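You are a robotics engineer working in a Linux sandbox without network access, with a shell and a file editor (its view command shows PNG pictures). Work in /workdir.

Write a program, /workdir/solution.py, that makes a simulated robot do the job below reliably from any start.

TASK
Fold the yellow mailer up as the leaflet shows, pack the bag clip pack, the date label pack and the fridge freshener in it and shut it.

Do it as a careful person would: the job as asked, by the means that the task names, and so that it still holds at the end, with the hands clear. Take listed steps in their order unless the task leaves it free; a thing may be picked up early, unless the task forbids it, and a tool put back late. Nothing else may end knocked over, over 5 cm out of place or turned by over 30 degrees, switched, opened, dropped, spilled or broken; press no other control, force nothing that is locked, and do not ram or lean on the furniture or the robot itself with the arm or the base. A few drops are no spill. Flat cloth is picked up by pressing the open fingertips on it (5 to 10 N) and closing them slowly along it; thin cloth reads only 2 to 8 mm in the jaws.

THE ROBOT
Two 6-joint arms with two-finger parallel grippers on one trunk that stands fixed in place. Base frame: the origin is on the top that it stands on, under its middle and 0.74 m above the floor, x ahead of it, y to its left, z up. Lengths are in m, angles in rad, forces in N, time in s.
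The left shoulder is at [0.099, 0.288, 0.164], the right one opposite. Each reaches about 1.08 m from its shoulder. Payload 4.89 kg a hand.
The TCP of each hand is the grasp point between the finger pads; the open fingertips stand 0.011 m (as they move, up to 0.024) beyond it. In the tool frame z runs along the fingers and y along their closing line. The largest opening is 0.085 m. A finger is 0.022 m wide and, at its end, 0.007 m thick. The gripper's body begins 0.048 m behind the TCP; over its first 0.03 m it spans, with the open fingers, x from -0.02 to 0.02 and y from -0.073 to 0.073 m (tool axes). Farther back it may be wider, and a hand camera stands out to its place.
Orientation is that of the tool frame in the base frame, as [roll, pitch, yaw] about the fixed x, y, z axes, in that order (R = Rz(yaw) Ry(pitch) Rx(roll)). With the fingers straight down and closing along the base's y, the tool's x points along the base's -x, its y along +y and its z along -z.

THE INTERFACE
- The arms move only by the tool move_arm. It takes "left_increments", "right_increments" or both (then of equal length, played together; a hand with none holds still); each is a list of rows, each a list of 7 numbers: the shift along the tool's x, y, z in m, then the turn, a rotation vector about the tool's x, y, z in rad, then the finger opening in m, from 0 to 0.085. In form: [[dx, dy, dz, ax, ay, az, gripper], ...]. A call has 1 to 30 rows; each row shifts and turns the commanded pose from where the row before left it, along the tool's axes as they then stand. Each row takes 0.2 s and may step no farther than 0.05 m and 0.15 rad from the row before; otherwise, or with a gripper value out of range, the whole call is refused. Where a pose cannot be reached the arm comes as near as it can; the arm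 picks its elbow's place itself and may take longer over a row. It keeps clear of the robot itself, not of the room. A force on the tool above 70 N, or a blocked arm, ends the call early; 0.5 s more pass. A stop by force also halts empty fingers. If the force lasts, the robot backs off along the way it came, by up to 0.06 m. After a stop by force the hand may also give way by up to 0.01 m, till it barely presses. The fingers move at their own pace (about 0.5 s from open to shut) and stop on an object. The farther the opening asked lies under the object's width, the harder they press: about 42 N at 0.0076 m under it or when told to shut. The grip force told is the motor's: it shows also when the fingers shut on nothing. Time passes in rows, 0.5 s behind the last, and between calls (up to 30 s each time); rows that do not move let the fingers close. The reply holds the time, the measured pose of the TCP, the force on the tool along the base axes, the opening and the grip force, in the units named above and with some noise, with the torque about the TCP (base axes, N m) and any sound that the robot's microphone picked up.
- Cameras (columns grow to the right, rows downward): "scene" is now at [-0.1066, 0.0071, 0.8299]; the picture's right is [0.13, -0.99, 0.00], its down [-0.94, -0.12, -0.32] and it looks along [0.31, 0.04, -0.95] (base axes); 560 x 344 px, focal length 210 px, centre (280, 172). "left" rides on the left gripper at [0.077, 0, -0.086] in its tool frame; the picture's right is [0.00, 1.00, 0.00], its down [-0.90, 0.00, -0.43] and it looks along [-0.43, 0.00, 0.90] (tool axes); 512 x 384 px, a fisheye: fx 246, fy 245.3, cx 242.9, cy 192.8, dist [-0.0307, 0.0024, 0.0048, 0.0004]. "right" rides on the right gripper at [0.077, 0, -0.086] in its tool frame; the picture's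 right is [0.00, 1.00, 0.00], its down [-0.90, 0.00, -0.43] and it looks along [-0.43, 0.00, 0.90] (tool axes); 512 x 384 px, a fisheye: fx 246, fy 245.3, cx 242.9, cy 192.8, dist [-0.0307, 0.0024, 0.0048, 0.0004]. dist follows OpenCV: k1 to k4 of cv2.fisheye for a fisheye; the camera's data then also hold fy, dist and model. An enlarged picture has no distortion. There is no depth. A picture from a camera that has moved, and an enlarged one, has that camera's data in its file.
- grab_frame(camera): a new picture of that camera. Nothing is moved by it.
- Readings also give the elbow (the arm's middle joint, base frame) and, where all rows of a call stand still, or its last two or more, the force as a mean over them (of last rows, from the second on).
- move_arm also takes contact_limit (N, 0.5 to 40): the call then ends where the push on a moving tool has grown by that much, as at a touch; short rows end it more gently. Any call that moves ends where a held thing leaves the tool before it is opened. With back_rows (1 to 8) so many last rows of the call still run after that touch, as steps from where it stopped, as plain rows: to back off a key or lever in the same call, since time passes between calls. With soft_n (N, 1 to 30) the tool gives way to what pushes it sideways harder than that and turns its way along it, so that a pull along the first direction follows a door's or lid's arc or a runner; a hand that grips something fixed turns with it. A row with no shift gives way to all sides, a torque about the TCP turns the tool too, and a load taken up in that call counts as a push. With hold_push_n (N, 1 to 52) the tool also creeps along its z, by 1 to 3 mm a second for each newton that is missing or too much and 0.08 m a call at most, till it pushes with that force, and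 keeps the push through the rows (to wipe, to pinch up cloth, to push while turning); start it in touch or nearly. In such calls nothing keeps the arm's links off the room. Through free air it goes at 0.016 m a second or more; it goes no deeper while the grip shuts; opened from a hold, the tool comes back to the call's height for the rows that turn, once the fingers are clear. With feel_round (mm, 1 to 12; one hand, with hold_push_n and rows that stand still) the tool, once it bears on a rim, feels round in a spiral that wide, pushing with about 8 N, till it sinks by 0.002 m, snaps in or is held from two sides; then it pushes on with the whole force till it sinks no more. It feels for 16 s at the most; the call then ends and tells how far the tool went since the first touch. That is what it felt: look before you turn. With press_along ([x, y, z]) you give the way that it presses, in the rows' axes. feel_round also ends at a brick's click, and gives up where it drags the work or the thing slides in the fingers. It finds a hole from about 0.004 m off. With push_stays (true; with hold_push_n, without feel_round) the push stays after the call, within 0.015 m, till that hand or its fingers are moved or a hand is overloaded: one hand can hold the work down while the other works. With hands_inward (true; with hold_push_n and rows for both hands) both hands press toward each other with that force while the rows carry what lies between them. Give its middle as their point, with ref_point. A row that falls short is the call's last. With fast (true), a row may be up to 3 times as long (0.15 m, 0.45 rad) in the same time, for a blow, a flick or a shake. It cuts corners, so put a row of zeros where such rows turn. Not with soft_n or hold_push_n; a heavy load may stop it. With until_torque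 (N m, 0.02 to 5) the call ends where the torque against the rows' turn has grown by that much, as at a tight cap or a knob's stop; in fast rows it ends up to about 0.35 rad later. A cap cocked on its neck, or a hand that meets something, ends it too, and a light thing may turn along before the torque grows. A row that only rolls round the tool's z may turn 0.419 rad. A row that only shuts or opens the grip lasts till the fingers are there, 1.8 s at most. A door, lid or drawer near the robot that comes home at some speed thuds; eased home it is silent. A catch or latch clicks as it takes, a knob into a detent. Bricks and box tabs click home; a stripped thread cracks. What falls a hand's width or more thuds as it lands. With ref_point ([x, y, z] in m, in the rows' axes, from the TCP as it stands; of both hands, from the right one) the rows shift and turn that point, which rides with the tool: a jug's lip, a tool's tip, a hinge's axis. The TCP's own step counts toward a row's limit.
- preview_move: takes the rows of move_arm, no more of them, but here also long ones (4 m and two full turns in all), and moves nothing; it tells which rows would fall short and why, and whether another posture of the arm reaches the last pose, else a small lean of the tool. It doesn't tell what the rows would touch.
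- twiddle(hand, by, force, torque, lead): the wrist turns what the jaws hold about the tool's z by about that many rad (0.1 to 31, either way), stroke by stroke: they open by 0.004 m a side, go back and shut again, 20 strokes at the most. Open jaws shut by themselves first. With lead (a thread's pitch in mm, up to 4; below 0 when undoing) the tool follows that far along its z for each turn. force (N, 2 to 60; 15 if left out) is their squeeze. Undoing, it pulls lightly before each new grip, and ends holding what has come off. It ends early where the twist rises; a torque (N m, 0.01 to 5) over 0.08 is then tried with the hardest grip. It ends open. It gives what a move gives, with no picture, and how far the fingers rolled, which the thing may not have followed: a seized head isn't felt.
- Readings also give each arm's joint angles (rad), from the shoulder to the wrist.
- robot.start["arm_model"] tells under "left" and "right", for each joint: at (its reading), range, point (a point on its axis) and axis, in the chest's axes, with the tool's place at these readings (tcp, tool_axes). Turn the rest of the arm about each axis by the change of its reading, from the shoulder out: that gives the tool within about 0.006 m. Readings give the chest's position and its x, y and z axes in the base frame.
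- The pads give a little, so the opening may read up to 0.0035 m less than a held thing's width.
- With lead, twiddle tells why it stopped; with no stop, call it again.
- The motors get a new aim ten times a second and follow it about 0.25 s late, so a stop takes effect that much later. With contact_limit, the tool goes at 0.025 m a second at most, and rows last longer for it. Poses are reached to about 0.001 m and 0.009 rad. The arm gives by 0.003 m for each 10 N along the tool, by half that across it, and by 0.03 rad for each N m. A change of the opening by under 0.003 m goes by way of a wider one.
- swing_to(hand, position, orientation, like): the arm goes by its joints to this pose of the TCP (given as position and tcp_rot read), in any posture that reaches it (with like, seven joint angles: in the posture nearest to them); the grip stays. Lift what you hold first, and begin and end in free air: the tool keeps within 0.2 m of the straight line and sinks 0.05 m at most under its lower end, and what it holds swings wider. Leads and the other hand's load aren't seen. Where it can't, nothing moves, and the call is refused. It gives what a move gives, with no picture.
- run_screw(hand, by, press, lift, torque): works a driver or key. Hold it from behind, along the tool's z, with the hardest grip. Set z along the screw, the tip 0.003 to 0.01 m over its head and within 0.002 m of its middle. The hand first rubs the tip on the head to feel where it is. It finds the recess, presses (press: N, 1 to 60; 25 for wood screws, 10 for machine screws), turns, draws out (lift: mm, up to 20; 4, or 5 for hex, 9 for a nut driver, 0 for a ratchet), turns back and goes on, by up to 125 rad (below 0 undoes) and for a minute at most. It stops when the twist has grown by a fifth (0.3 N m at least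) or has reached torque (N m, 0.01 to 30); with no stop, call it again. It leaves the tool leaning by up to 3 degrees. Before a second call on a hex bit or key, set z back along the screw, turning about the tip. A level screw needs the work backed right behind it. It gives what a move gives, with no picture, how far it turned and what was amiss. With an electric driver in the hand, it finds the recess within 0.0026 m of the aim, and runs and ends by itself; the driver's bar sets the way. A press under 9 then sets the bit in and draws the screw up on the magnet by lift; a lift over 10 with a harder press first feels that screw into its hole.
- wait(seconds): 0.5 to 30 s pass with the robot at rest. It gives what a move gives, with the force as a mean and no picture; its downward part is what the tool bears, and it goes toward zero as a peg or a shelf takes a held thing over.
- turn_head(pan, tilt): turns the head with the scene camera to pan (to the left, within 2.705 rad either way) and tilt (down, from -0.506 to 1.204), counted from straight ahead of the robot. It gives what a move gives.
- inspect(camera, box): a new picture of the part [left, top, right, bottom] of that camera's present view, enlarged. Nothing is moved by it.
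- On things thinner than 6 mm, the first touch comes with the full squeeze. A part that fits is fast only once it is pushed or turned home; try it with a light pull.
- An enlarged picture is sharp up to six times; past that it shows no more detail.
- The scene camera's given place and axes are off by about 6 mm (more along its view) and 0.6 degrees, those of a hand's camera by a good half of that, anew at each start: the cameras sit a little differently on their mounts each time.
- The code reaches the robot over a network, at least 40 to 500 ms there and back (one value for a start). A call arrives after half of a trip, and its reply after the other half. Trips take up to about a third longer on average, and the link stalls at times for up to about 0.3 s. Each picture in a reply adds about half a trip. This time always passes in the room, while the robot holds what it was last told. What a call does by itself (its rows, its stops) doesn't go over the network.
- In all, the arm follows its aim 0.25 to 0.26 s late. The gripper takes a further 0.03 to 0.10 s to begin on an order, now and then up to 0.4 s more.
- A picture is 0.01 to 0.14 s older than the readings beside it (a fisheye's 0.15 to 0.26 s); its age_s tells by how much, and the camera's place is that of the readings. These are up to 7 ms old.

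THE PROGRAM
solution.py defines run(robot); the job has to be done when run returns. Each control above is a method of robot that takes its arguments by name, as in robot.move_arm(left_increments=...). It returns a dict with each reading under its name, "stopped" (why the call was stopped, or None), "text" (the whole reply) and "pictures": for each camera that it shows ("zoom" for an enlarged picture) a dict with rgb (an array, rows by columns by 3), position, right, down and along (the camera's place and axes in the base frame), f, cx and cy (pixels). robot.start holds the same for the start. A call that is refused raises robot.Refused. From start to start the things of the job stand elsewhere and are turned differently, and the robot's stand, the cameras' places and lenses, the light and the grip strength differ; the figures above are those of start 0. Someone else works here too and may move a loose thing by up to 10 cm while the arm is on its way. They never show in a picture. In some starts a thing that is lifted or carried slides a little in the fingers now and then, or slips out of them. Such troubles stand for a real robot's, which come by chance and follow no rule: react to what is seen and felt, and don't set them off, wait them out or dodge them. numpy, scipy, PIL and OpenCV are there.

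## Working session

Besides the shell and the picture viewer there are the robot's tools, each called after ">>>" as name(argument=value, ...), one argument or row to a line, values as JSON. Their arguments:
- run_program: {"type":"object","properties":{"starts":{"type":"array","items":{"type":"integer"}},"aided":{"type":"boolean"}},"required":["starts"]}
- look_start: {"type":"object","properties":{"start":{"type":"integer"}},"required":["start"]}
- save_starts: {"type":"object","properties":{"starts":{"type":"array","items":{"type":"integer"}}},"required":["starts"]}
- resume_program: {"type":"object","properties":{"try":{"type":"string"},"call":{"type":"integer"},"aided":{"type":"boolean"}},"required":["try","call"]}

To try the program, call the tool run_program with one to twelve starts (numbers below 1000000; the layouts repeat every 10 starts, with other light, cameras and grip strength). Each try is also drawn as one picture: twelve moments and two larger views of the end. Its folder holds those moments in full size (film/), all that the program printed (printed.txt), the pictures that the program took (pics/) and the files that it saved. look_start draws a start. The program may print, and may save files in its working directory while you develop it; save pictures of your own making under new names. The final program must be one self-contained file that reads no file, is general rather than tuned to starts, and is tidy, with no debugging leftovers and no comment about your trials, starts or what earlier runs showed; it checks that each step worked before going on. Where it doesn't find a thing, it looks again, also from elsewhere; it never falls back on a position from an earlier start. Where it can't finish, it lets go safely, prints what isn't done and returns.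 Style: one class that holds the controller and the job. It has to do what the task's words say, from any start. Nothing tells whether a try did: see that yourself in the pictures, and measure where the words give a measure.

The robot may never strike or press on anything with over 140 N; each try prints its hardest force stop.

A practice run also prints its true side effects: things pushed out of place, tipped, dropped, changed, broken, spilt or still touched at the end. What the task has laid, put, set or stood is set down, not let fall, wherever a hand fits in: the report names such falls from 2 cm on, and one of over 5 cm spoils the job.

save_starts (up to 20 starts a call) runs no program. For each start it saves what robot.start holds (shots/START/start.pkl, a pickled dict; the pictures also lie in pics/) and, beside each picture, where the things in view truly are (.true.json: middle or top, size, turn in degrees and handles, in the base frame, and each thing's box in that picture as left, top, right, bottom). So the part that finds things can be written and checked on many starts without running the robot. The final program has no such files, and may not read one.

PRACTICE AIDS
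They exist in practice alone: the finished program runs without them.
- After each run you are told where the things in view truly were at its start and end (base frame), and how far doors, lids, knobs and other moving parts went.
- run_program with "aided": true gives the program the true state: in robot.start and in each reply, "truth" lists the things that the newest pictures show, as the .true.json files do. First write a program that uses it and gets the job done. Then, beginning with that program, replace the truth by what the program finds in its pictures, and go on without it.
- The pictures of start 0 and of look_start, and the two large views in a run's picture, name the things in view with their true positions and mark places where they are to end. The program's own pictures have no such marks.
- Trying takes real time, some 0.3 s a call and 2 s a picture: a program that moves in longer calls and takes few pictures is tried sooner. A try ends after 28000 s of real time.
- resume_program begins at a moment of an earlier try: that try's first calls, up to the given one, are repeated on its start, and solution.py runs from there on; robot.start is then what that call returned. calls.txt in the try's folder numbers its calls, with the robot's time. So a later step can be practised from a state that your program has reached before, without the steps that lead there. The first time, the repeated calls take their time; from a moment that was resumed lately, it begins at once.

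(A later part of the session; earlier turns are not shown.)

```bash
cd /workdir && cat src/10_motion.py && cat dev/dbg.py
```

```text
class MailerJob:
    """The controller of both arms, and the job."""

    def __init__(self, robot):
        self.robot = robot
        self.mirrored = False
        self.begin(robot.start)
        self.random = np.random.default_rng(0)
        self.place = np.zeros(3)
        self.creases = dict(FLAT)
        self.packs = {}
        self.carried = self.taken = None
        self.clicks = 0
        self.dead_ends = []
        self.room = np.zeros((0, 3))
        self.table = (-0.2, 0.6, -0.8, 0.8)
        self.walls = (-1.0, 2.0)
        self.packed = []
        self.locked = []
        self.loose = ()
        self.calibrated = False
        self.overview = None
        self.mounts = {camera: np.zeros(6) for camera in ("scene", *HANDS)}
        self.mount_doubts = {"scene": np.array([0.006, 0.006, 0.012, 0.6, 0.6, 0.6]),
                             **dict.fromkeys(HANDS, np.repeat([0.0035, 0.35], 3))}

    @staticmethod
    def expect(condition, trouble):
        if not condition:
            raise Failed(trouble)

    # ---- The robot, seen directly or in the mirror ----

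    def begin(self, reply):
        self.read(reply)
        self.aim = {hand: self.measured(hand) for hand in HANDS}
        self.opening = {hand: min(0.085, self.reply[hand + "_gripper_width"]) for hand in HANDS}

    def real(self, name):
        """The robot's own name for a hand or a camera."""
        return OTHER.get(name, name) if self.mirrored else name

    def read(self, reply):
        self.reply = dict(reply)
        for hand in HANDS:
            for name, signs in (("position", MIRROR), ("tcp_rot", -MIRROR), ("wrist_force", MIRROR), ("gripper_width", 1), ("joint angles", 1)):
                self.reply[f"{hand}_{name}"] = np.multiply(reply[f"{self.real(hand)}_{name}"], signs if self.mirrored else 1)

    def send(self, rows, options):
        signs = MIRROR if self.mirrored else np.ones(3)
        given = {self.real(hand) + "_increments": (own * np.r_[signs, signs * signs[1], 1]).tolist() for hand, own in rows.items()}
        given.update({name: (value * signs).tolist() if name == "press_along" else value for name, value in options.items()})
        self.read(self.robot.move_arm(**given))

    def picture(self, camera, box):
        if box is None:
            picture = self.robot.grab_frame(camera=self.real(camera))["pictures"][self.real(camera)]
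        else:
            picture = self.robot.inspect(camera=self.real(camera), box=box)["pictures"]["zoom"]
        return {**picture, **{name: picture[name] * MIRROR for name in ("position", "right", "down", "along") if self.mirrored}}

    # ---- Moving ----

    def measured(self, hand):
        tool = Rotation.from_euler("xyz", self.reply[hand + "_tcp_rot"]).as_matrix()
        return np.array(self.reply[hand + "_position"]) + TIP * tool[:, 2], tool

    def force(self, hand):
        return np.array(self.reply[hand + "_wrist_force"])

    def at(self, tip, tool, opening=0.0):
        """A pose given in the mailer's axes, in the base frame."""
        rotation = turn(UP, self.place[2])
        return rotation @ tip + (self.place[0], self.place[1], 0), rotation @ tool, opening

    def rows(self, hand, poses, step):
        """The rows of move_arm that lead through these poses, each with the number of the pose that it leads to."""
        (tip, tool), rows = self.aim[hand], []
        for number, (goal, goal_tool, opening) in enumerate(poses):
            spin = Rotation.from_matrix(tool.T @ goal_tool).as_rotvec()
            count = int(max(np.linalg.norm(goal - tip) / step, np.linalg.norm(spin) / 0.145)) + 1
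            shift, roll = (goal - tip) / count, Rotation.from_rotvec(spin / count).as_matrix()
            for _ in range(count):
                rows.append([*(tool.T @ shift + TIP * (UP - roll[:, 2])), *(spin / count), opening, number])
                tool = tool @ roll
            tip, tool = goal, goal_tool
        return rows

    def move(self, paths, step=0.045, goes_on=3, **options):
        """Lead one hand or both through their poses. Returns why the move ended early, if it did."""
        rows = {hand: self.rows(hand, poses, step) for hand, poses in paths.items()}
        pressing = {hand: self.force(hand)[2] for hand in HANDS if hand not in paths and self.force(hand)[2] > 15}
        count = max(len(own) for own in rows.values())
        for own in rows.values():
            own += [[0.0] * 6 + own[-1][6:]] * (count - len(own))
        trouble, first = None, 0
        for first in range(0, count, 30):
            self.send({hand: np.array(own[first:first + 30])[:, :7] for hand, own in rows.items()}, options)
            self.clicks += self.reply["text"].partition("heard:")[2].partition("\n")[0].count("click")
            trouble = self.reply["stopped"] or ("out of reach" if "out of reach" in self.reply["text"] else None)
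            if trouble:
                break
        for hand, poses in paths.items():
            self.aim[hand], self.opening[hand] = poses[-1][:2], poses[-1][2]
            if trouble or "hold_push_n" in options or np.linalg.norm(self.force(hand)) < 1.8:
                self.take_aim(hand)
        if trouble and len(paths) == 1:
            self.take_aim(OTHER[hand])
        if trouble and "held thing left" in trouble and goes_on and not self.carried:
            # Card that springs off the fingers stops the arms as a lost load would.
            row = min(count - 1, first + int(re.search(r"row (\d+)", trouble + " row 1")[1]) - 1)
            for hand, newtons in pressing.items():
                self.bear_down(hand, newtons)
            return self.move({hand: poses[rows[hand][row][7]:] for hand, poses in paths.items()}, step, goes_on - 1, **options)
        if not trouble and not options and goes_on and max(np.linalg.norm(self.aim[hand][0] - poses[-1][0]) for hand, poses in paths.items()) > 0.004:
            return self.move({hand: poses[-1:] for hand, poses in paths.items()}, step, 0)
        return trouble

    def take_aim(self, hand):
        """Work out where the arm is told to be from where it is and what it bears."""
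        (tip, tool), force = self.measured(hand), self.force(hand)
        if np.linalg.norm(force) > 2.5:
            tip = tip - 0.00015 * (force + tool[:, 2] * (force @ tool[:, 2]))
        self.aim[hand] = (tip, tool)

    def go_both(self, paths, **options):
        trouble = self.move(paths, **options)
        if trouble:
            raise Failed(f"a move was stopped: {trouble}")

    def go(self, hand, *poses, **options):
        self.go_both({hand: poses}, **options)

    def shifted(self, hand, shift, opening=None):
        tip, tool = self.aim[hand]
        return tip + shift, tool, self.opening[hand] if opening is None else opening

    # ---- Finding a free way ----

    def obstacles(self, lowest=0.006, packs=True):
        """Points on the mailer where it is higher than lowest, on the packs and on the fixed things."""
        points = np.concatenate([PANEL_POINTS[name] @ rotation.T + shift
                                 for name, (rotation, shift) in panel_frames(self.place, self.creases).items()])
        lying = [pack_points(*pack) for pack in self.packs.items() if packs]
        return np.concatenate([points[points[:, 2] > lowest], self.room, *lying, [[0, 0, 0]]])

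    def arm(self, hand, pose=None):
        """The capsules of an arm, at a pose or where it is now."""
        if pose is None:
            return arm_at(hand, np.delete(self.reply[hand + "_joint angles"], 2), self.opening[hand])[2]
        return arm_at(hand, joints_for(hand, *pose[:2]), pose[2])[2]

    def wall_gap(self, capsules):
        ahead = np.array(capsules[:2])[..., 0]
        return (np.minimum(ahead - self.walls[0], self.walls[1] - ahead) - capsules[2]).min()

    def clearances(self, hand, q, opening, other, points):
        """Room to spare: in the joints, to the arm itself, the mast, the other arm, the things and the table."""
        if q is None:
            return np.full(6, -1.0)
        arm = arm_at(hand, q, opening, self.carried == hand)[2]
        moving = (arm[0][1:], arm[1][1:], arm[2][1:] - 0.012 * (np.arange(12) == 0))
        reach = UPPER * np.sin(q[1]) + FORE * np.sin(q[1] + q[2]) + WRIST_2 * np.cos(q[1] + q[2] - q[3])
        return np.array([min(0.2 * (np.minimum(q - JOINT_LOW, JOINT_HIGH - q).min() - 0.05), reach - 0.09),
                         (capsule_gaps(arm, arm) - SELF_MARGIN).min(), capsule_gaps(arm, MAST).min(),
                         (capsule_gaps(arm, other) - OTHER_MARGIN).min(), min(point_gap(moving, points), self.wall_gap(moving)),
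                         (np.minimum(moving[0][:, 2], moving[1][:, 2]) - moving[2]).min()])

    def room_for(self, hand, poses, other=None):
        """The least room that an arm has on these poses, not counting the mailer and the packs."""
        other = other or self.arm(OTHER[hand])
        points = np.concatenate([self.room, [[0, 0, 0]]])
        joints = [joints_for(hand, tip, tool) for tip, tool, _ in poses]
        if any(q is None for q in joints) or np.abs(np.diff(joints + joints[-1:], axis=0)).max() > 2.5:
            return -1.0
        return min(self.clearances(hand, q, pose[2], other, points)[:5].min() for q, pose in zip(joints, poses))

    def plan(self, hand, pose):
        """Joint angles that lead to a pose without touching anything."""
        start, goal = joints_for(hand, *self.aim[hand]), joints_for(hand, *pose[:2])
        if start is None or goal is None:
            raise Failed(f"the {self.real(hand)} hand cannot reach its place")
        scene = (max(pose[2], self.opening[hand]), self.arm(OTHER[hand]), self.obstacles())
        wanted = np.array([0.0, 0.006, 0.025, 0.03, 0.025, 0.035])
        ends = [(q, np.minimum(self.clearances(hand, q, *scene) - 0.002, wanted)) for q in (start, goal)]
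        known = {}

        def free(q):
            needed = np.min([least + 0.12 * max(0, joint_distance(q, end) - 0.03) for end, least in ends] + [wanted], axis=0)
            return np.all(self.clearances(hand, q, *scene) >= needed)

        def joined(a, b):
            key, count = (*a, *b), int(joint_distance(a, b) / 0.015) + 1
            if key not in known:
                known[key] = free(b) and all(free(a + (b - a) * (i + 1) / count) for i in self.random.permutation(count - 1))
            return known[key]

        def raised(q, height, upright):
            tip, tool, _ = arm_at(hand, q)
            if upright:
                tip, tool = tip - 0.1 * tool[:, 2] * (1, 1, 0), axes(-UP, tool[:, 0] - tool[2, 0] * np.sign(tool[2, 2]) * tool[:, 2])
            higher = joints_for(hand, np.array([tip[0], tip[1], max(height, tip[2])]), tool)
            return q if higher is None or abs(higher[5] - q[5]) > 1.5 else higher

        over = [[start, raised(start, height, first), raised(goal, height, second), goal]
                for height in (0.12, 0.2, 0.3, 0.38) for first in (False, True) for second in (False, True)]
        for x, y, z in ((0.30, 0.22, 0.33), (0.36, 0.33, 0.33)):
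            aside = joints_for(hand, np.array([x, y if hand == "left" else -y, z]), axes(-UP, -X))
            aside[5] = (start[5] + goal[5]) / 2
            over += [[start, raised(start, first, False), aside, raised(goal, second, False), goal]
                     for first in (0.12, 0.25) for second in (0.12, 0.25)]
        for radius, z in ((0.29, 0.2), (0.25, 0.42)):
            drawn_in = joints_for("right", SHOULDER * (1, 1, 0) + (radius, 0, z), axes(-UP, -X))
            over += [[start, raised(start, height, False), *[np.r_[q[0], drawn_in[1:5], q[5]] for q in (start, goal)],
                      raised(goal, height, False), goal] for height in (0.12, 0.25)]
        for way in [[start, goal]] + sorted(over, key=way_length):
            if all(joined(a, b) for a, b in zip(way, way[1:])):
                return self.shortened(way, joined)
        ways = [way for way in (self.search(hand, start, goal, joined) for _ in range(3)) if way]
        if not ways:
            self.dead_ends.append((hand, pose[0]))
            raise Failed(f"there is no free way for the {self.real(hand)} hand")
        return min((self.shortened(way, joined) for way in ways), key=way_length)

    def search(self, hand, start, goal, joined):
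        """Grow two trees of free ways till they meet."""
        trees = [[[start]], [[goal]]]
        for attempt in range(300):
            own, other = trees[attempt % 2], trees[1 - attempt % 2]
            kind, near = self.random.random(), own[self.random.integers(len(own))][-1]
            if kind < 0.3:
                sample = joints_for(hand, self.random.uniform((0.2, -0.5, 0.15), (0.45, 0.5, 0.5)), axes(-UP, -X))
                if sample is not None:
                    sample[5] = start[5] + (goal[5] - start[5]) * self.random.random()
            elif kind < 0.7:
                tip, tool, _ = arm_at(hand, near)
                sample = joints_for(hand, tip + self.random.normal((0, 0, 0.08), 0.05), tool)
            else:
                sample = start + (goal - start) * self.random.random(6) + self.random.normal(0, 0.4, 6)
            if sample is None:
                continue
            branch = min(own, key=lambda way: joint_distance(way[-1], sample))
            if joined(branch[-1], sample):
                own.append(branch + [sample])
                for twig in sorted(other, key=lambda way: joint_distance(way[-1], sample))[:2]:
                    if joined(sample, twig[-1]):
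                        return (own[-1] + twig[::-1])[::-1 if attempt % 2 else 1]
        return None

    def shortened(self, way, joined):
        for _ in range(20 * (len(way) > 2)):
            i, j = sorted(self.random.integers(len(way) - 1, size=2))
            a, b = (way[k] + (way[k + 1] - way[k]) * self.random.random() for k in (i, j))
            if i < j and joined(a, b):
                way = way[:i + 1] + [a, b] + way[j + 1:]
        return way

    def travel(self, hand, pose):
        """Go to a pose through free air, and ease into it."""
        way = self.plan(hand, pose)
        dense = np.concatenate([np.linspace(a, b, int(np.abs(b - a).max() / 0.02) + 1, endpoint=False)
                                for a, b in zip(way, way[1:])] + [way[-1:]])
        places = [arm_at(hand, q)[:2] for q in dense]
        cost = np.cumsum([0] + [max(np.linalg.norm(b[0] - a[0]) / 0.036,
                                    Rotation.from_matrix(a[1].T @ b[1]).magnitude() / 0.115)
                                for a, b in zip(places, places[1:])])
        marks = [*np.arange(0.5, cost[-1] - 0.9, 1.0), max(0, cost[-1] - 0.6), max(0, cost[-1] - 0.15)]
        poses = [(*places[i], pose[2]) for i in np.searchsorted(cost, marks)]
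        self.go(hand, *poses, pose, pose)

    def make_way(self, hand, wait=None):
        """Send the other hand to where it waits."""
        wait = wait or self.rest_poses(OTHER[hand])[0]
        if np.linalg.norm(wait[0] - self.aim[OTHER[hand]][0]) > 0.02:
            if capsule_gaps(self.arm(OTHER[hand], wait), self.arm(hand)).min() < 0.03:
                self.travel(hand, self.rest_poses(hand)[0])
            self.travel(OTHER[hand], wait)

    def approach(self, poses):
        """Bring both hands to their poses, the one first whose place is free."""
        def gap(hand):
            return capsule_gaps(self.arm(hand, poses[hand]), self.arm(OTHER[hand])).min()

        first = max(HANDS, key=gap)
        if gap(first) < 0.03:
            self.make_way(first)
        for hand in (first, OTHER[first]):
            self.travel(hand, poses[hand])


import os, pickle, copy, sys, time
np.set_printoptions(precision=4, suppress=True, linewidth=200)
LOG = open('log.txt', 'w'); STATES = open('state.pkl', 'wb')
def log(*a): print(*a, file=LOG, flush=True)
START = int(os.path.basename(os.getcwd()).split('start')[-1].split('_')[0]) if 'start' in os.getcwd() else int(os.environ.get('START', 5))
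TABLES = {0:(-.33,.39,-.62,.72),1:(-.38,.34,-.58,.77),2:(-.33,.39,-.63,.72),3:(-.33,.39,-.63,.72),4:(-.33,.39,-.63,.72),9:(-.38,.34,-.67,.68),
          5:(-.10,.61,-.72,.62),6:(-.10,.62,-.82,.53),7:(-.14,.58,-.87,.48),8:(-.10,.62,-.82,.53)}
LEAF={0:(-.06,.443,81),1:(-.073,.51,78),2:(-.072,.425,80.5),3:(-.055,.43,84),4:(-.075,.48,79.5),9:(-.068,.40,84),5:(.334,-.43,259),6:(.373,-.478,258),7:(.253,-.595,256),8:(.35,-.548,259.5)}
def crease_key(n):
    w = n.split()[2:]
    s = {'right': 1, 'left': -1}.get(w[0])
    if s is None: return {'front wall': 'front', 'back wall': 'back', 'lid': 'lid', 'tuck flap': 'flap'}.get(' '.join(w))
    return ({'outer wall': 'outer', 'wall top': 'top', 'inner wall': 'inner', 'front ear': 'front ear', 'back ear': 'back ear', 'lid wing': 'wing'}[' '.join(w[1:])], s)
def short(k): return k if isinstance(k, str) else ('R' if k[1] > 0 else 'L') + ''.join(x[0] for x in k[0].split()) + ('' if ' ' in k[0] else k[0][1:3])
class Spy:
    def __init__(s, r): s.r = r; s.last = {}
    def __getattr__(s, n):
        f = getattr(s.r, n)
        if n not in ('grab_frame', 'inspect'): return f
        def g(**k): s.last = f(**k); return s.last
        return g
class Dev(MailerJob):
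    KEEP = 'aim opening place creases packs room table'.split()
    verbose = True
    def __init__(s, robot):
        super().__init__(Spy(robot)); s.S = {}; s.n = 0
    def truth_room(s):
        sys.path.insert(0, '/workdir/dev'); from room import room_points
        s.table = TABLES[START % 10]; s.walls = (min(s.table[0], -.3), s.table[1] + (.005 if s.table[1] > .5 else .45))
        face = leaflet_face(np.linspace(-0.215, 0.215, 12), np.linspace(0.005, 0.31, 8))
        s.room = placed(np.concatenate([face, face[::2] * (1, -0.25, 1) + (0, 0.195, 0)]), LEAF[START % 10])
    def resume(s, run):
        S = {}; f = open('/workdir/runs/%s/state.pkl' % run, 'rb')
        try:
            while True: k, v = pickle.load(f); S[k] = v
        except EOFError: pass
        k = min(S, key=lambda t: abs(t - s.reply['clock']))
        log('resumed', k, s.reply['clock']); s.__dict__.update(S[k]); s.read(s.robot.start); s.overview = s.view('scene')
    def save(s):
        pickle.dump((s.reply['clock'], s.state()), STATES); STATES.flush()
    def mark(s, name):
        s.save(); log('#### MARK', name, 'clock', s.reply['clock'])
    def loc(s, p): return turn(UP, -s.place[2]) @ (p - (s.place[0], s.place[1], 0))
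    def move(s, paths, step=0.045, goes_on=3, **o):
        if goes_on < 3: log('   (going on)')
        r = super().move(paths, step, goes_on, **o)
        import traceback; caller = [f.name for f in traceback.extract_stack()[::-1] if f.name not in ('move', 'go', 'go_both', 'follow')][0]
        if s.verbose or r:
            for h, poses in paths.items():
                p, R = s.measured(h); M = turn(UP, -s.place[2])
                snd = [l for l in s.reply['text'].split('\n') if not l.startswith(('left', 'right', 'clock', 'chest', 'head', 'truth', 'stops so far', 'stopped'))]
                log('%.1f' % s.reply['clock'], caller, h[0], np.round(s.loc(p) * 1000).astype(int), 'e', np.round(M @ (p - poses[-1][0]) * 1000, 1), 'F', np.round(M @ s.force(h)).astype(int),
                    'w%.1f' % (s.reply[h + '_gripper_width'] * 1000) + ('/%.0fN' % s.reply[s.real(h) + '_grip_force'] if 1.5 < s.reply[s.real(h) + '_grip_force'] and s.reply[h + '_gripper_width'] > .0008 else ''), ('H%s' % np.round(M @ s.force(OTHER[h])).astype(int) if len(paths) == 1 and np.linalg.norm(s.force(OTHER[h])) > 2 else ''), (str(r)[15:300 if s.n < 1 else 60] if r else ''), *[x[:120] for x in snd], *([s.reply['text'].split('out of reach')[1][:220]] if r == 'out of reach' else []))
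        s.n += bool(r); s.save()
        return r
    def parking(s, name, free):
        r = super().parking(name, free); log('PARK', name, r); return r
    def drag_pack(s, name, free):
        a = s.packs[name].copy(); super().drag_pack(name, free); log('PARK drag', name, a, s.packs.get(name))
    def stroke(s, route):
        r = super().stroke(route); log('STROKE', s.place, len(r['left']), len(route), [(np.round(s.loc(p[0][0]) * 1000), p[0][1][0, 2].round(1)) for p in r.values()]); return r
    def plan(s, hand, pose):
        try: return super().plan(hand, pose)
        except Failed:
            scene = (max(pose[2], s.opening[hand]), s.arm(OTHER[hand]), s.obstacles())
            pickle.dump((hand, pose, s.state(), {k: v for k, v in s.reply.items() if k[:4] in ('left', 'righ')}), open('noway%d.pkl' % len(s.dead_ends), 'wb'))
            for p in (s.aim[hand], pose):
                q = joints_for(hand, *p[:2]); log('  NOWAY', hand, p[0].round(3), p[1][:, 2].round(2), 'q', None if q is None else q.round(2), (s.clearances(hand, q, *scene) * 1000).round(), 'other', s.aim[OTHER[hand]][0].round(2))
            raise
    frozen = False
    def take_aim(s, h):
        if not s.frozen: super().take_aim(h)
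    def note(s, *a):
        import traceback; log('  note', *a, [f.name for f in traceback.extract_tb(a[-1].__traceback__)][1:] if isinstance(a[-1], Exception) else '')
    def truth(s, *cams):
        T = {}
        for c in cams:
            for t in map(s.mirror_truth, s.robot.grab_frame(camera=s.real(c)).get('truth', [])): T[t['name']] = t
        return T
    def show(s, T, tag):
        o = []
        for n, t in T.items():
            if 'now' in t and abs(t['now']) > 1.4: o.append('%s=%.0f' % (short(crease_key(n)), t['now']))
            elif n == 'yellow mailer': o.insert(0, 'M%s/%s/t%s' % (np.round(s.loc(np.array(t['centre'])) * 1000), t['yaw'], t['tilt']))
        log('  TRUTH', tag, *o)
    def check(s, tag, *cams):
        if CHECKS and 'truth' in s.robot.start: s.show(s.truth(*(cams or ('left', 'right'))), tag)
    T = {}; shots = []; count = 0
    def mirror_truth(s, t):
        if not s.mirrored: return t
        t = dict(t); t['name'] = t['name'].replace('left', '@').replace('right', 'left').replace('@', 'right')
        if 'centre' in t: t['centre'] = t['centre'] * MIRROR
        if 'yaw' in t: t['yaw'] = round((-t['yaw']) % 360 - 180, 1)
        return t
    def picture(s, camera, box):
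        pic = super().picture(camera, box)
        for t in map(s.mirror_truth, s.robot.last.get('truth', [])): Dev.T[t['name']] = t
        Dev.shots.append((camera, {**pic, 'rgb': cv2.imencode('.png', pic['rgb'])[1]}, {k: v for k, v in s.reply.items() if k[:4] in ('left', 'righ')}, dict(s.opening), box))
        return pic
    def state(s): return copy.deepcopy({k: v for k, v in s.__dict__.items() if k not in ('robot', 'reply', 'S', 'n', 'random', 'overview', 'verbose', 'look_around')})
    def record(s, kind, f, *a):
        outer = (Dev.T, Dev.shots); Dev.T, Dev.shots = {}, []; before = s.state(); Dev.count += 1; number = Dev.count; t = time.process_time()
        try: return f(*a)
        finally:
            os.makedirs('looks', exist_ok=True)
            pickle.dump(dict(kind=kind, args=a, before=before, after=s.state(), shots=Dev.shots, truth=Dev.T, clock=s.reply['clock']), open('looks/%03d_%s.pkl' % (number, kind), 'wb'))
            s.report(kind, number, a, before, time.process_time() - t)
    def true_place(s, T):
        m = T['yellow mailer']; yaw = m['yaw']
        return np.array([m['centre'][0], m['centre'][1], s.place[2] + (yaw - s.place[2] + 180) % 360 - 180])
    def report(s, kind, number, a, before, cpu):
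        T = Dev.T; o = []
        if kind in ('locate', 'calibrate', 'confirm') and 'yellow mailer' in T:
            e = (s.place - s.true_place(T)) * (1000, 1000, 1); o.append('err %s' % e.round(1))
            bad = {crease_key(n): t['now'] for n, t in T.items() if 'now' in t and abs(t['now'] - s.creases[crease_key(n)]) > 2.5}
            o += ['%s%+.0f' % (short(k), s.creases[k] - v) for k, v in bad.items()]
            if GUARD and kind == 'locate':
                if np.abs(e / ((3.5, 3.5, 2) if s.calibrated else (10, 10, 3))).max() > 1: s.place = s.true_place(T); o.append('OVERRIDE place')
                for k, v in bad.items():
                    if abs(v - s.creases[k]) > 6: s.creases[k] = v; o.append('OVERRIDE ' + short(k))
        if kind in ('survey', 'find_packs', 'look_at_pack'):
            for n in PACKS if kind != 'look_at_pack' else a[1:]:
                if n in T and n in s.packs: e = s.packs[n] - (*T[n]['centre'][:2], T[n]['yaw']); o.append('%s %s' % (n[:3], np.round([e[0] * 1000, e[1] * 1000, (e[2] + 90) % 180 - 90], 1)))
                elif n not in s.packed: o.append(n[:3] + (' ?' if n in s.packs else ' NOT FOUND'))
        if kind == 'survey': o += [np.round(s.table, 2), np.round(s.walls, 2), s.room[:1]]
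        if kind == 'calibrate': o += [(c, np.round(m * (1000, 1000, 1000, 1, 1, 1), 1)) for c, m in s.mounts.items()]
        log('  LOOK', number, kind, 'clock', s.reply['clock'], 'pics', len(Dev.shots), 'cpu %.0f' % cpu, *s.last, *o); s.last = ()
        if kind == 'locate':
            if T: s.show(T, 'locate')
            else: log('  SEEN', s.place, *['%s=%.0f' % (short(k), v) for k, v in s.creases.items() if abs(v) > 1.4])
        s.save()
    last = ()
    def fit(s, *a):
        r = super().fit(*a); s.last = ['share %.2f' % r.share] + ['%s~%.1f' % (short(k), r.spread[k]) for k in s.loose]; return r
    def locate(s, trust=0.07): return s.record('locate', super().locate, trust)
    def confirm(s): return s.record('confirm', super().confirm)
    def calibrate(s): return s.record('calibrate', super().calibrate)
    def find_packs(s): return s.record('find_packs', super().find_packs)
    def look_at_pack(s, *a): return s.record('look_at_pack', super().look_at_pack, *a)
    def spot_packs(s, views, names):
        r = super().spot_packs(views, names)
        log('  spot', len(views), [(n[:3], s.packs[n].round(3), match(views, pack_template(n), s.packs[n][None])[0].round(1)) for n in names if n in s.packs]); return r
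    def find_leaflet(s, views):
        r = super().find_leaflet(views); log('  leaflet', r); return r
    def find_table(s, views, far):
        pickle.dump(dict(shots=Dev.shots, truth=Dev.T, far=far), open('survey.pkl', 'wb')); return super().find_table(views, far)
    stage = 0
    def persist(s, stage, *a):
        Dev.called = getattr(Dev, 'called', -1) + 1
        if Dev.called < s.stage: return
        if Dev.called > UNTIL: raise SystemExit
        s.stage = Dev.called; s.mark('%d %s %s' % (Dev.called, stage.__name__, a))
        return super().persist(stage, *a)
    def seed(s):
        s.truth_room()
        d = pickle.load(open('/workdir/dev/layouts.pkl', 'rb'))[START % 10]
        s.place = np.array(d['yellow mailer']); s.packs = {n: np.array(d.get(n, (.195, .426, 0))) for n in PACKS}
        if s.room[:, 1].sum() > 0:
            s.mirrored = True; s.room = s.room * MIRROR; s.table = (*s.table[:2], -s.table[3], -s.table[2]); s.begin(s.robot.now)
            s.place = s.place * (1, -1, -1) - (0, 0, 180); s.packs = {n: p * (1, -1, -1) for n, p in s.packs.items()}


def run(robot):
    j = Dev(robot)
    try: main(j)
    except SystemExit: log('STOPPED AS ASKED')
    except Exception as e:
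        import traceback; log('FAIL', repr(e), [(f.name, f.lineno) for f in traceback.extract_tb(e.__traceback__)][1:]); print('FAIL', repr(e))
```

```bash
cd /workdir && cat src/15_look.py; cat dev/lg.sh dev/sq.sh dev/su.sh dev/cn.sh
```

```text
    # ---- Looking ----

    def view(self, camera, box=None):
        """A new picture, or an enlarged part of one, with the robot's own parts marked as hidden."""
        return self.view_of(camera, self.picture(camera, box))

    def view_of(self, camera, picture):
        parts = [(MAST[0], MAST[0] + (MAST[1] - MAST[0]) * [[1], [1], [0.7]], MAST[2])]
        for hand in HANDS:
            start, end, radius = (part[:12 if hand == camera else 13] for part in self.arm(hand))
            parts.append((start, end, radius * np.where(np.arange(len(radius)) < 8, 1.12, 1)))
        view = make_view(picture, tuple(map(np.concatenate, zip(*parts))))
        view.camera, view.given = camera, (view.position, view.axes)
        view.mount = self.measured(camera)[1] if camera in HANDS else np.eye(3)
        return self.corrected(view, self.mounts[camera])

    @staticmethod
    def corrected(view, error):
        """Put a picture's camera where it really sits on its mount."""
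        view.position, view.axes = view.given[0] + view.mount @ error[:3], turn(view.mount @ error[3:], 1) @ view.given[1]
        return view

    def close_up(self, points):
        """The scene camera's enlarged picture of these points."""
        pixels = projected(self.overview, points)
        size = np.array(self.overview.kinds.shape[::-1])
        low = np.clip(pixels.min(0) - 10, 0, size - 60)
        return self.view("scene", [int(edge) for edge in (*low, *np.clip(pixels.max(0) + 10, low + 60, size))])

    def look_around(self):
        self.overview = self.view("scene")
        tiles = [self.close_up(grid(self.table[:2], (y - 0.27, y + 0.27), [0])) for y in (-0.5, 0, 0.5)]
        return tiles + [self.view(hand) for hand in HANDS]

    def lookouts(self):
        """Pictures of the whole table, with the hands at one place after another."""
        yield self.look_around()
        for spots in (((0.30, 0.45), (0.30, -0.45)), ((0.32, 0.12), (0.25, -0.66)), ((0.25, 0.66), (0.32, -0.12)),
                      ((-0.05, 0.72), (-0.05, -0.72))):
            for hand, (x, y) in sorted(zip(HANDS, spots), key=lambda each: -abs(each[1][1])):
                self.travel(hand, (np.array([x, y, 0.40]), axes(-UP, unit((0.06 - x, np.sign(y) * 0.42 - y, 0))), 0.07))
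            yield self.look_around()

    def survey(self):
        """Find the table's edges, the blank, the leaflet and the packs."""
        farthest = max(self.robot.start[hand + "_position"][0] for hand in HANDS)
        self.read(self.robot.turn_head(pan=0.0, tilt=1.2))
        self.go_both({hand: [self.shifted(hand, (-0.04, 0, 0.40 - self.aim[hand][0][2]))] for hand in HANDS})
        views = []
        for number, more in enumerate(self.lookouts()):
            views += more
            self.find_table(views, farthest)
            if self.find_blank(views):
                self.find_leaflet(views)
                if self.room[:, 1].sum() > 0 and not self.mirrored:
                    self.mirrored, self.room = True, self.room * MIRROR
                    self.begin(self.robot.wait(seconds=0.5))
                    return self.survey()
                if number and self.spot_packs(views, list(PACKS)):
                    return self.locate()
        raise Failed("the mailer and the three packs were not all found")

    def find_table(self, views, farthest):
        xs, ys = np.arange(-0.6, 0.9, 0.01), np.arange(-1.2, 1.2, 0.01)
        kinds = np.array([kinds_at(view, grid(xs, ys, [0])) for view in views]).reshape(len(views), len(xs), len(ys))
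        top = np.isin(kinds, (TABLE, YELLOW)).sum(0) - 0.4 * np.isin(kinds, (GREY, WHITE)).sum(0)

        def extent(values, gains):
            middle = np.argmin(np.abs(values - 0.06))
            return values[middle - np.argmax(np.cumsum(gains[middle::-1]))], values[middle + np.argmax(np.cumsum(gains[middle:]))]

        near, far = extent(xs, top[:, np.abs(ys) < 0.45].sum(1))
        self.table = (near, far, *extent(ys, top[(near < xs) & (xs < far)].sum(0)))
        # A wall may stand right at the table's far edge, unless a hand has been beyond it.
        self.walls = (min(near, -0.3), far + (0.005 if farthest < far + 0.03 else 0.45))

    def table_spots(self, step):
        return grid(np.arange(*self.table[:2], step), np.arange(*self.table[2:], step), [0])

    def find_blank(self, views):
        spots = self.table_spots(0.02)
        kinds = np.array([kinds_at(view, spots) for view in views])
        spots = spots[(kinds == YELLOW).sum(0) > (kinds == TABLE).sum(0)]
        places = (spots[:, None] + grid([0], [0], np.arange(-180, 180, 8))).reshape(-1, 3)
        score, place = best_match(views, blank_template(), places, (0.02, 0.02, 8))
        if score > 0.5:
            self.place = place
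        return score > 0.5

    def find_leaflet(self, views):
        """The leaflet stands fixed on the table, in the arms' way; it is told from the blank by its drawings."""
        views = [copy.copy(view) for view in views]
        for view in views:
            blank = np.zeros(view.kinds.shape, np.uint8)
            for _, _, _, outline in PANELS.values():
                corners = projected(view, placed(np.insert(outline_points(outline, 0.03), 2, 0, axis=1), self.place))
                cv2.fillPoly(blank, [corners.astype(np.int32)], 1)
            view.kinds = np.where(cv2.dilate(blank, np.ones((15, 15))) & (view.kinds == YELLOW), TABLE, view.kinds)
        spots = self.table_spots(0.025)
        drawn = np.array([kinds_at(view, spots + 0.05 * UP) == YELLOW for view in views]).any(0)
        spots = spots[cKDTree(spots[drawn]).query(spots)[0] < 0.13]
        # It stands along one of the table's long edges and faces the other one.
        spots[:, 2] = np.where(spots[:, 0] < np.mean(self.table[:2]), 90, 270)
        places = (spots[:, None] + grid([0], [0], np.arange(-30, 31, 10))).reshape(-1, 3)
        score, place = best_match(views, leaflet_template(), places, (0.025, 0.025, 10))
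        face = leaflet_face(np.linspace(-0.215, 0.215, 12), np.linspace(0.005, 0.31, 8))
        self.room = placed(np.concatenate([face, face[::2] * (1, -0.25, 1) + (0, 0.195, 0)]), place) if score > 0.5 else np.zeros((0, 3))
        return score, place

    def spot_packs(self, views, names):
        """Search the whole table for these packs. Returns whether all of them were found."""
        spots = self.table_spots(0.012)
        if self.creases["front"] > 45:
            spots = spots[np.abs(placed(spots - self.place * (1, 1, 0), (0, 0, -self.place[2]))[:, :2] / (HALF_X, HALF_Y)).max(1) > 1]
        kinds = np.array([kinds_at(view, spots + 0.017 * UP) for view in views])
        for name in names:
            self.packs.pop(name, None)
            coloured = spots[(kinds == PACK_COLOURS[name]).any(0)]
            likely = spots[cKDTree(coloured).query(spots)[0] < 0.026] if len(coloured) else coloured
            places = (likely[:, None] + grid([0], [0], np.arange(0, 180, 15))).reshape(-1, 3)
            score, place = best_match(views, pack_template(name), places, (0.012, 0.012, 15))
            if score > 1.1:
                self.packs[name] = place
        return all(name in self.packs for name in names)

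    def find_packs(self):
        """Find anew every pack that is not in the mailer."""
        views = []
        for more in self.lookouts():
            views += more
            if self.spot_packs(views, [name for name in PACKS if name not in self.packed]):
                return
        raise Failed("a pack is lost")

    def look_at_pack(self, hand, name):
        """Take a close look at a pack from a hand above it. Returns whether it is there."""
        places = self.packs[name] + grid(*[np.arange(-4, 5) * 0.008] * 2, np.arange(-30, 31, 10))
        score, place = best_match([self.view(hand)], pack_template(name), places, (0.008, 0.008, 10))
        if score > 0.65:
            self.packs[name] = place
        return score > 0.65

    def doubts(self):
        """By how much each crease may have changed since it was last seen."""
        doubts = {name: 5.0 for name in FLAT}
        for side in (1, -1):
            chain = [("outer", side), ("top", side), ("inner", side)]
            if side in self.locked:
                doubts.update(dict.fromkeys(chain + [("front ear", side), ("back ear", side)], 0.3))
            elif abs(sum(self.creases[name] for name in chain)) < 4:
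                doubts.update(dict.fromkeys(chain, 0.5))
            elif self.creases["inner", side] < 48:
                doubts["top", side] = 1.0
        if self.creases["front"] < 4:
            doubts = dict.fromkeys(FLAT, 0.3)
        return {**doubts, **dict.fromkeys(self.loose, 20.0)}

    def fit(self, views, place, creases, panels, reaches):
        """Fit the mailer's place and creases, and the cameras' mounts, to the edges of these panels in the pictures."""
        count = 3 + len(FLAT)
        before = np.concatenate([place, list(creases.values()), *self.mounts.values()])
        doubt = np.concatenate([(0.02, 0.02, 10), list(self.doubts().values()), *self.mount_doubts.values()])
        now = before.copy()
        for reach in reaches:
            normal, aim = np.diag(doubt ** -2.0), (before - now) / doubt ** 2
            for view in views:
                own = count + 6 * list(self.mounts).index(view.camera) + np.arange(6)
                rows = edge_equations(self.corrected(view, now[own]), now[:3], dict(zip(FLAT, now[3:])), reach, panels)
                rows[:, count:-1] = rows[:, count:-1] @ np.kron(np.eye(2), view.mount)
                used = np.r_[:count, own]
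                normal[np.ix_(used, used)] += rows[:, :-1].T @ rows[:, :-1]
                aim[used] += rows[:, :-1].T @ rows[:, -1]
            now += np.linalg.solve(normal, aim)
        spread, creases = np.sqrt(np.diag(np.linalg.inv(normal))), dict(zip(FLAT, now[3:]))
        found = edges_found(views, now[:3], creases, 0.002, panels)
        return SimpleNamespace(place=now[:3], creases=creases, mounts=dict(zip(self.mounts, now[count:].reshape(-1, 6))),
                               spread=dict(zip(FLAT, spread[3:])), share=found.sum() / (len(found) + 15))

    def carried_by(self, names):
        return np.any([~CARRIES["floor"]] + [CARRIES[name] for name in names], axis=0)

    def fit_place(self, views):
        """Fit the panels that have not just been folded; if they are not where they were, search round about."""
        steady = ~self.carried_by(self.loose)
        found = self.fit(views, self.place, self.creases, steady, (0.014, 0.009, 0.006, 0.004, 0.003, 0.002))
        if found.share < 0.7:
            points = np.concatenate([PANEL_POINTS[name][::4] @ rotation.T + shift for (name, (rotation, shift)), used
                                     in zip(panel_frames((0, 0, 0), self.creases).items(), steady) if used])
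            most = 176 if self.creases["front"] < 4 else 48
            places = self.place + grid(*[np.arange(-9, 10) * 0.016] * 2, np.arange(-most, most + 1, 8))
            place = best_match(views, template((points, {YELLOW: 1, TABLE: -2, WHITE: -1})), places, (0.016, 0.016, 8))[1]
            other = self.fit(views, place, self.creases, steady, (0.014, 0.009, 0.006, 0.004, 0.003, 0.002))
            found = other if other.share > found.share + 0.03 else found
        return found

    def fit_mailer(self, views, trust):
        """Fit the mailer's place, try all angles for the creases that have just been folded, and fit everything.

        trust: how much it counts, for each degree, that a crease ends where folding usually leaves it.
        """
        found = self.fit_place(views)
        creases = dict(found.creases)
        for view in views:
            self.corrected(view, found.mounts[view.camera])
        for name in self.loose:
            panels = CARRIES[name] & ~self.carried_by([other for other in self.loose if other != name and carries(name, other)])
            angles = np.arange(-30, 130, 1.5 if name in ("back", "lid") else 2.5)
            scores = [(edges_found(views, found.place, shape, 0.003, panels) - 0.42).sum() - 0.5 * table_through(views, found.place, shape, panels)
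                      for shape in ({**creases, name: angle} for angle in angles)]
            creases[name] = angles[np.argmax(scores - trust * np.abs(angles - self.creases[name]))]
        return self.fit(views, found.place, creases, CARRIES["floor"], (0.008, 0.005, 0.003, 0.002, 0.002))

    def mailer_views(self):
        points = self.obstacles(lowest=-1, packs=False)[:len(FLAT_POINTS)]
        return [self.close_up(points)] + [self.view(hand) for hand in HANDS]

    def viewpoints(self, hand):
        """Poses from which a hand's camera looks at the mailer from the side, the nearest first."""
        scene, poses = (0.07, self.arm(OTHER[hand]), self.obstacles()), []
        for out in map(heading, range(0, 360, 45)):
            for height in (0.17, 0.24, 0.31):
                pose = self.at(0.06 * out + height * UP, leaning(out, 20, out), 0.07)
                if (self.clearances(hand, joints_for(hand, *pose[:2]), *scene) > (0.01, 0.01, 0.015, 0.03, 0.03, 0)).all():
                    poses.append(pose)
                    break
        here = joints_for(hand, *self.aim[hand])
        return sorted(poses, key=lambda pose: joint_distance(here, joints_for(hand, *pose[:2])))

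    def locate(self, trust=0.07):
        """Find the mailer and the angles of its creases. Where the pictures leave doubt, look from other sides too."""
        views = self.mailer_views()
        free = [hand for hand in HANDS if self.force(hand)[2] < 5 and self.carried != hand]
        others = ((hand, pose) for hand in free for pose in self.viewpoints(hand)[:3])
        while True:
            found = self.fit_mailer(views, trust)
            if found.share > 0.52 and all(found.spread[name] < 1.9 for name in self.loose):
                break
            hand, pose = next(others, (None, None))
            if hand is None:
                if found.share < 0.42 and self.creases["back"] > 40:
                    self.loose = tuple(name for name in FLAT if name in self.loose or carries("back", name) and self.doubts()[name] > 1)
                self.expect(found.share > 0.42, "the mailer is not seen well enough")
                break
            self.travel(hand, pose)
            views = views + [self.view(hand)]
        self.place, self.creases, self.loose = found.place, found.creases, ()

    def confirm(self):
        """With the hands about to touch it, make sure that nobody has moved the mailer."""
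        found = self.fit_place(self.mailer_views())
        off = np.abs(found.place - self.place) / ((0.004, 0.004, 2) if self.calibrated else (0.012, 0.012, 4))
        self.expect(found.share < 0.45 or off.max() < 1, "the mailer has been moved")

    def calibrate(self):
        """Look at the flat blank from several sides, to learn how the cameras really sit on their mounts."""
        views = []
        for hand in HANDS:
            self.make_way(hand)
            poses = self.viewpoints(hand)
            chosen = poses[:1]
            for _ in range(2):
                chosen.append(max(poses, key=lambda pose: min(np.linalg.norm(pose[1] - other[1]) for other in chosen)))
            for pose in sorted(chosen, key=lambda pose: joints_for(hand, *pose[:2])[5]):
                self.travel(hand, pose)
                views.append(self.view(hand))
            self.travel(hand, self.rest_poses(hand)[0])
        views.append(self.close_up(placed(FLAT_POINTS, self.place)))
        found = self.fit(views, self.place, self.creases, CARRIES["floor"], (0.014, 0.009, 0.006, 0.004, 0.003, 0.002, 0.002))
        self.expect(min(edges_found([view], found.place, FLAT, 0.002, CARRIES["floor"]).mean() for view in views) > 0.6,
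                    "the pictures of the blank do not agree")
        self.place, self.mounts, self.calibrated = found.place, found.mounts, True
        self.mount_doubts = {camera: np.repeat([0.0006, 0.06], 3) for camera in self.mounts}
# sh dev/lg.sh RUN_startS t0 t1  : compact log between two clocks
awk -v a=$2 -v b=$3 '{ if ($1 ~ /^[0-9.]+$/) t=$1; else if ($1=="LOOK") t=$5; if (t+0>=a && t+0<=b) print }' /workdir/runs/$1/log.txt | grep -v "${V:- travel \| bear_down \| lean_on \| press \| scoop \|going on\| release \| draw_back }" | sed "s/  LOOK \([0-9]*\) \([a-z_]*\) clock/LK\1 \2/; s/TRUTH locate//; s/; the comm.*//; s/ cpu [0-9]*//; s/'//g; s/  */ /g; s/\[ /[/g; s/\. / /g" | cut -c1-${W:-150}
# drop the locked creases from a log
sed 's/[LR]top=[0-9]* *//g; s/[LR]inn=[0-9]* *//g; s/[LR]out=[0-9]* *//g; s/[LR][fb]e=[0-9]* *//g; s/front=[0-9]* *//'
# summary: sh dev/su.sh RUN [starts]
r=$1; shift; for d in ${*:-$(ls -d /workdir/runs/${r}_start* | sed 's/.*start//')}; do echo == $d; grep -h "note \|FAIL\|NOWAY\|passed\|blocked\|out of reach${G:+\\|$G}" /workdir/runs/${r}_start$d/log.txt | sed "s/'//g; s/, record//g; s/, expect\]/]/; s/note RETRY//; s/; the commanded pose[^[]*//" | cut -c1-${W:-170} | uniq -c | sed 's/^ *1 //; s/^ *//'; done
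# call number of a clock in a run
grep " $2 s " /workdir/runs/$1*/calls.txt | head -1
```

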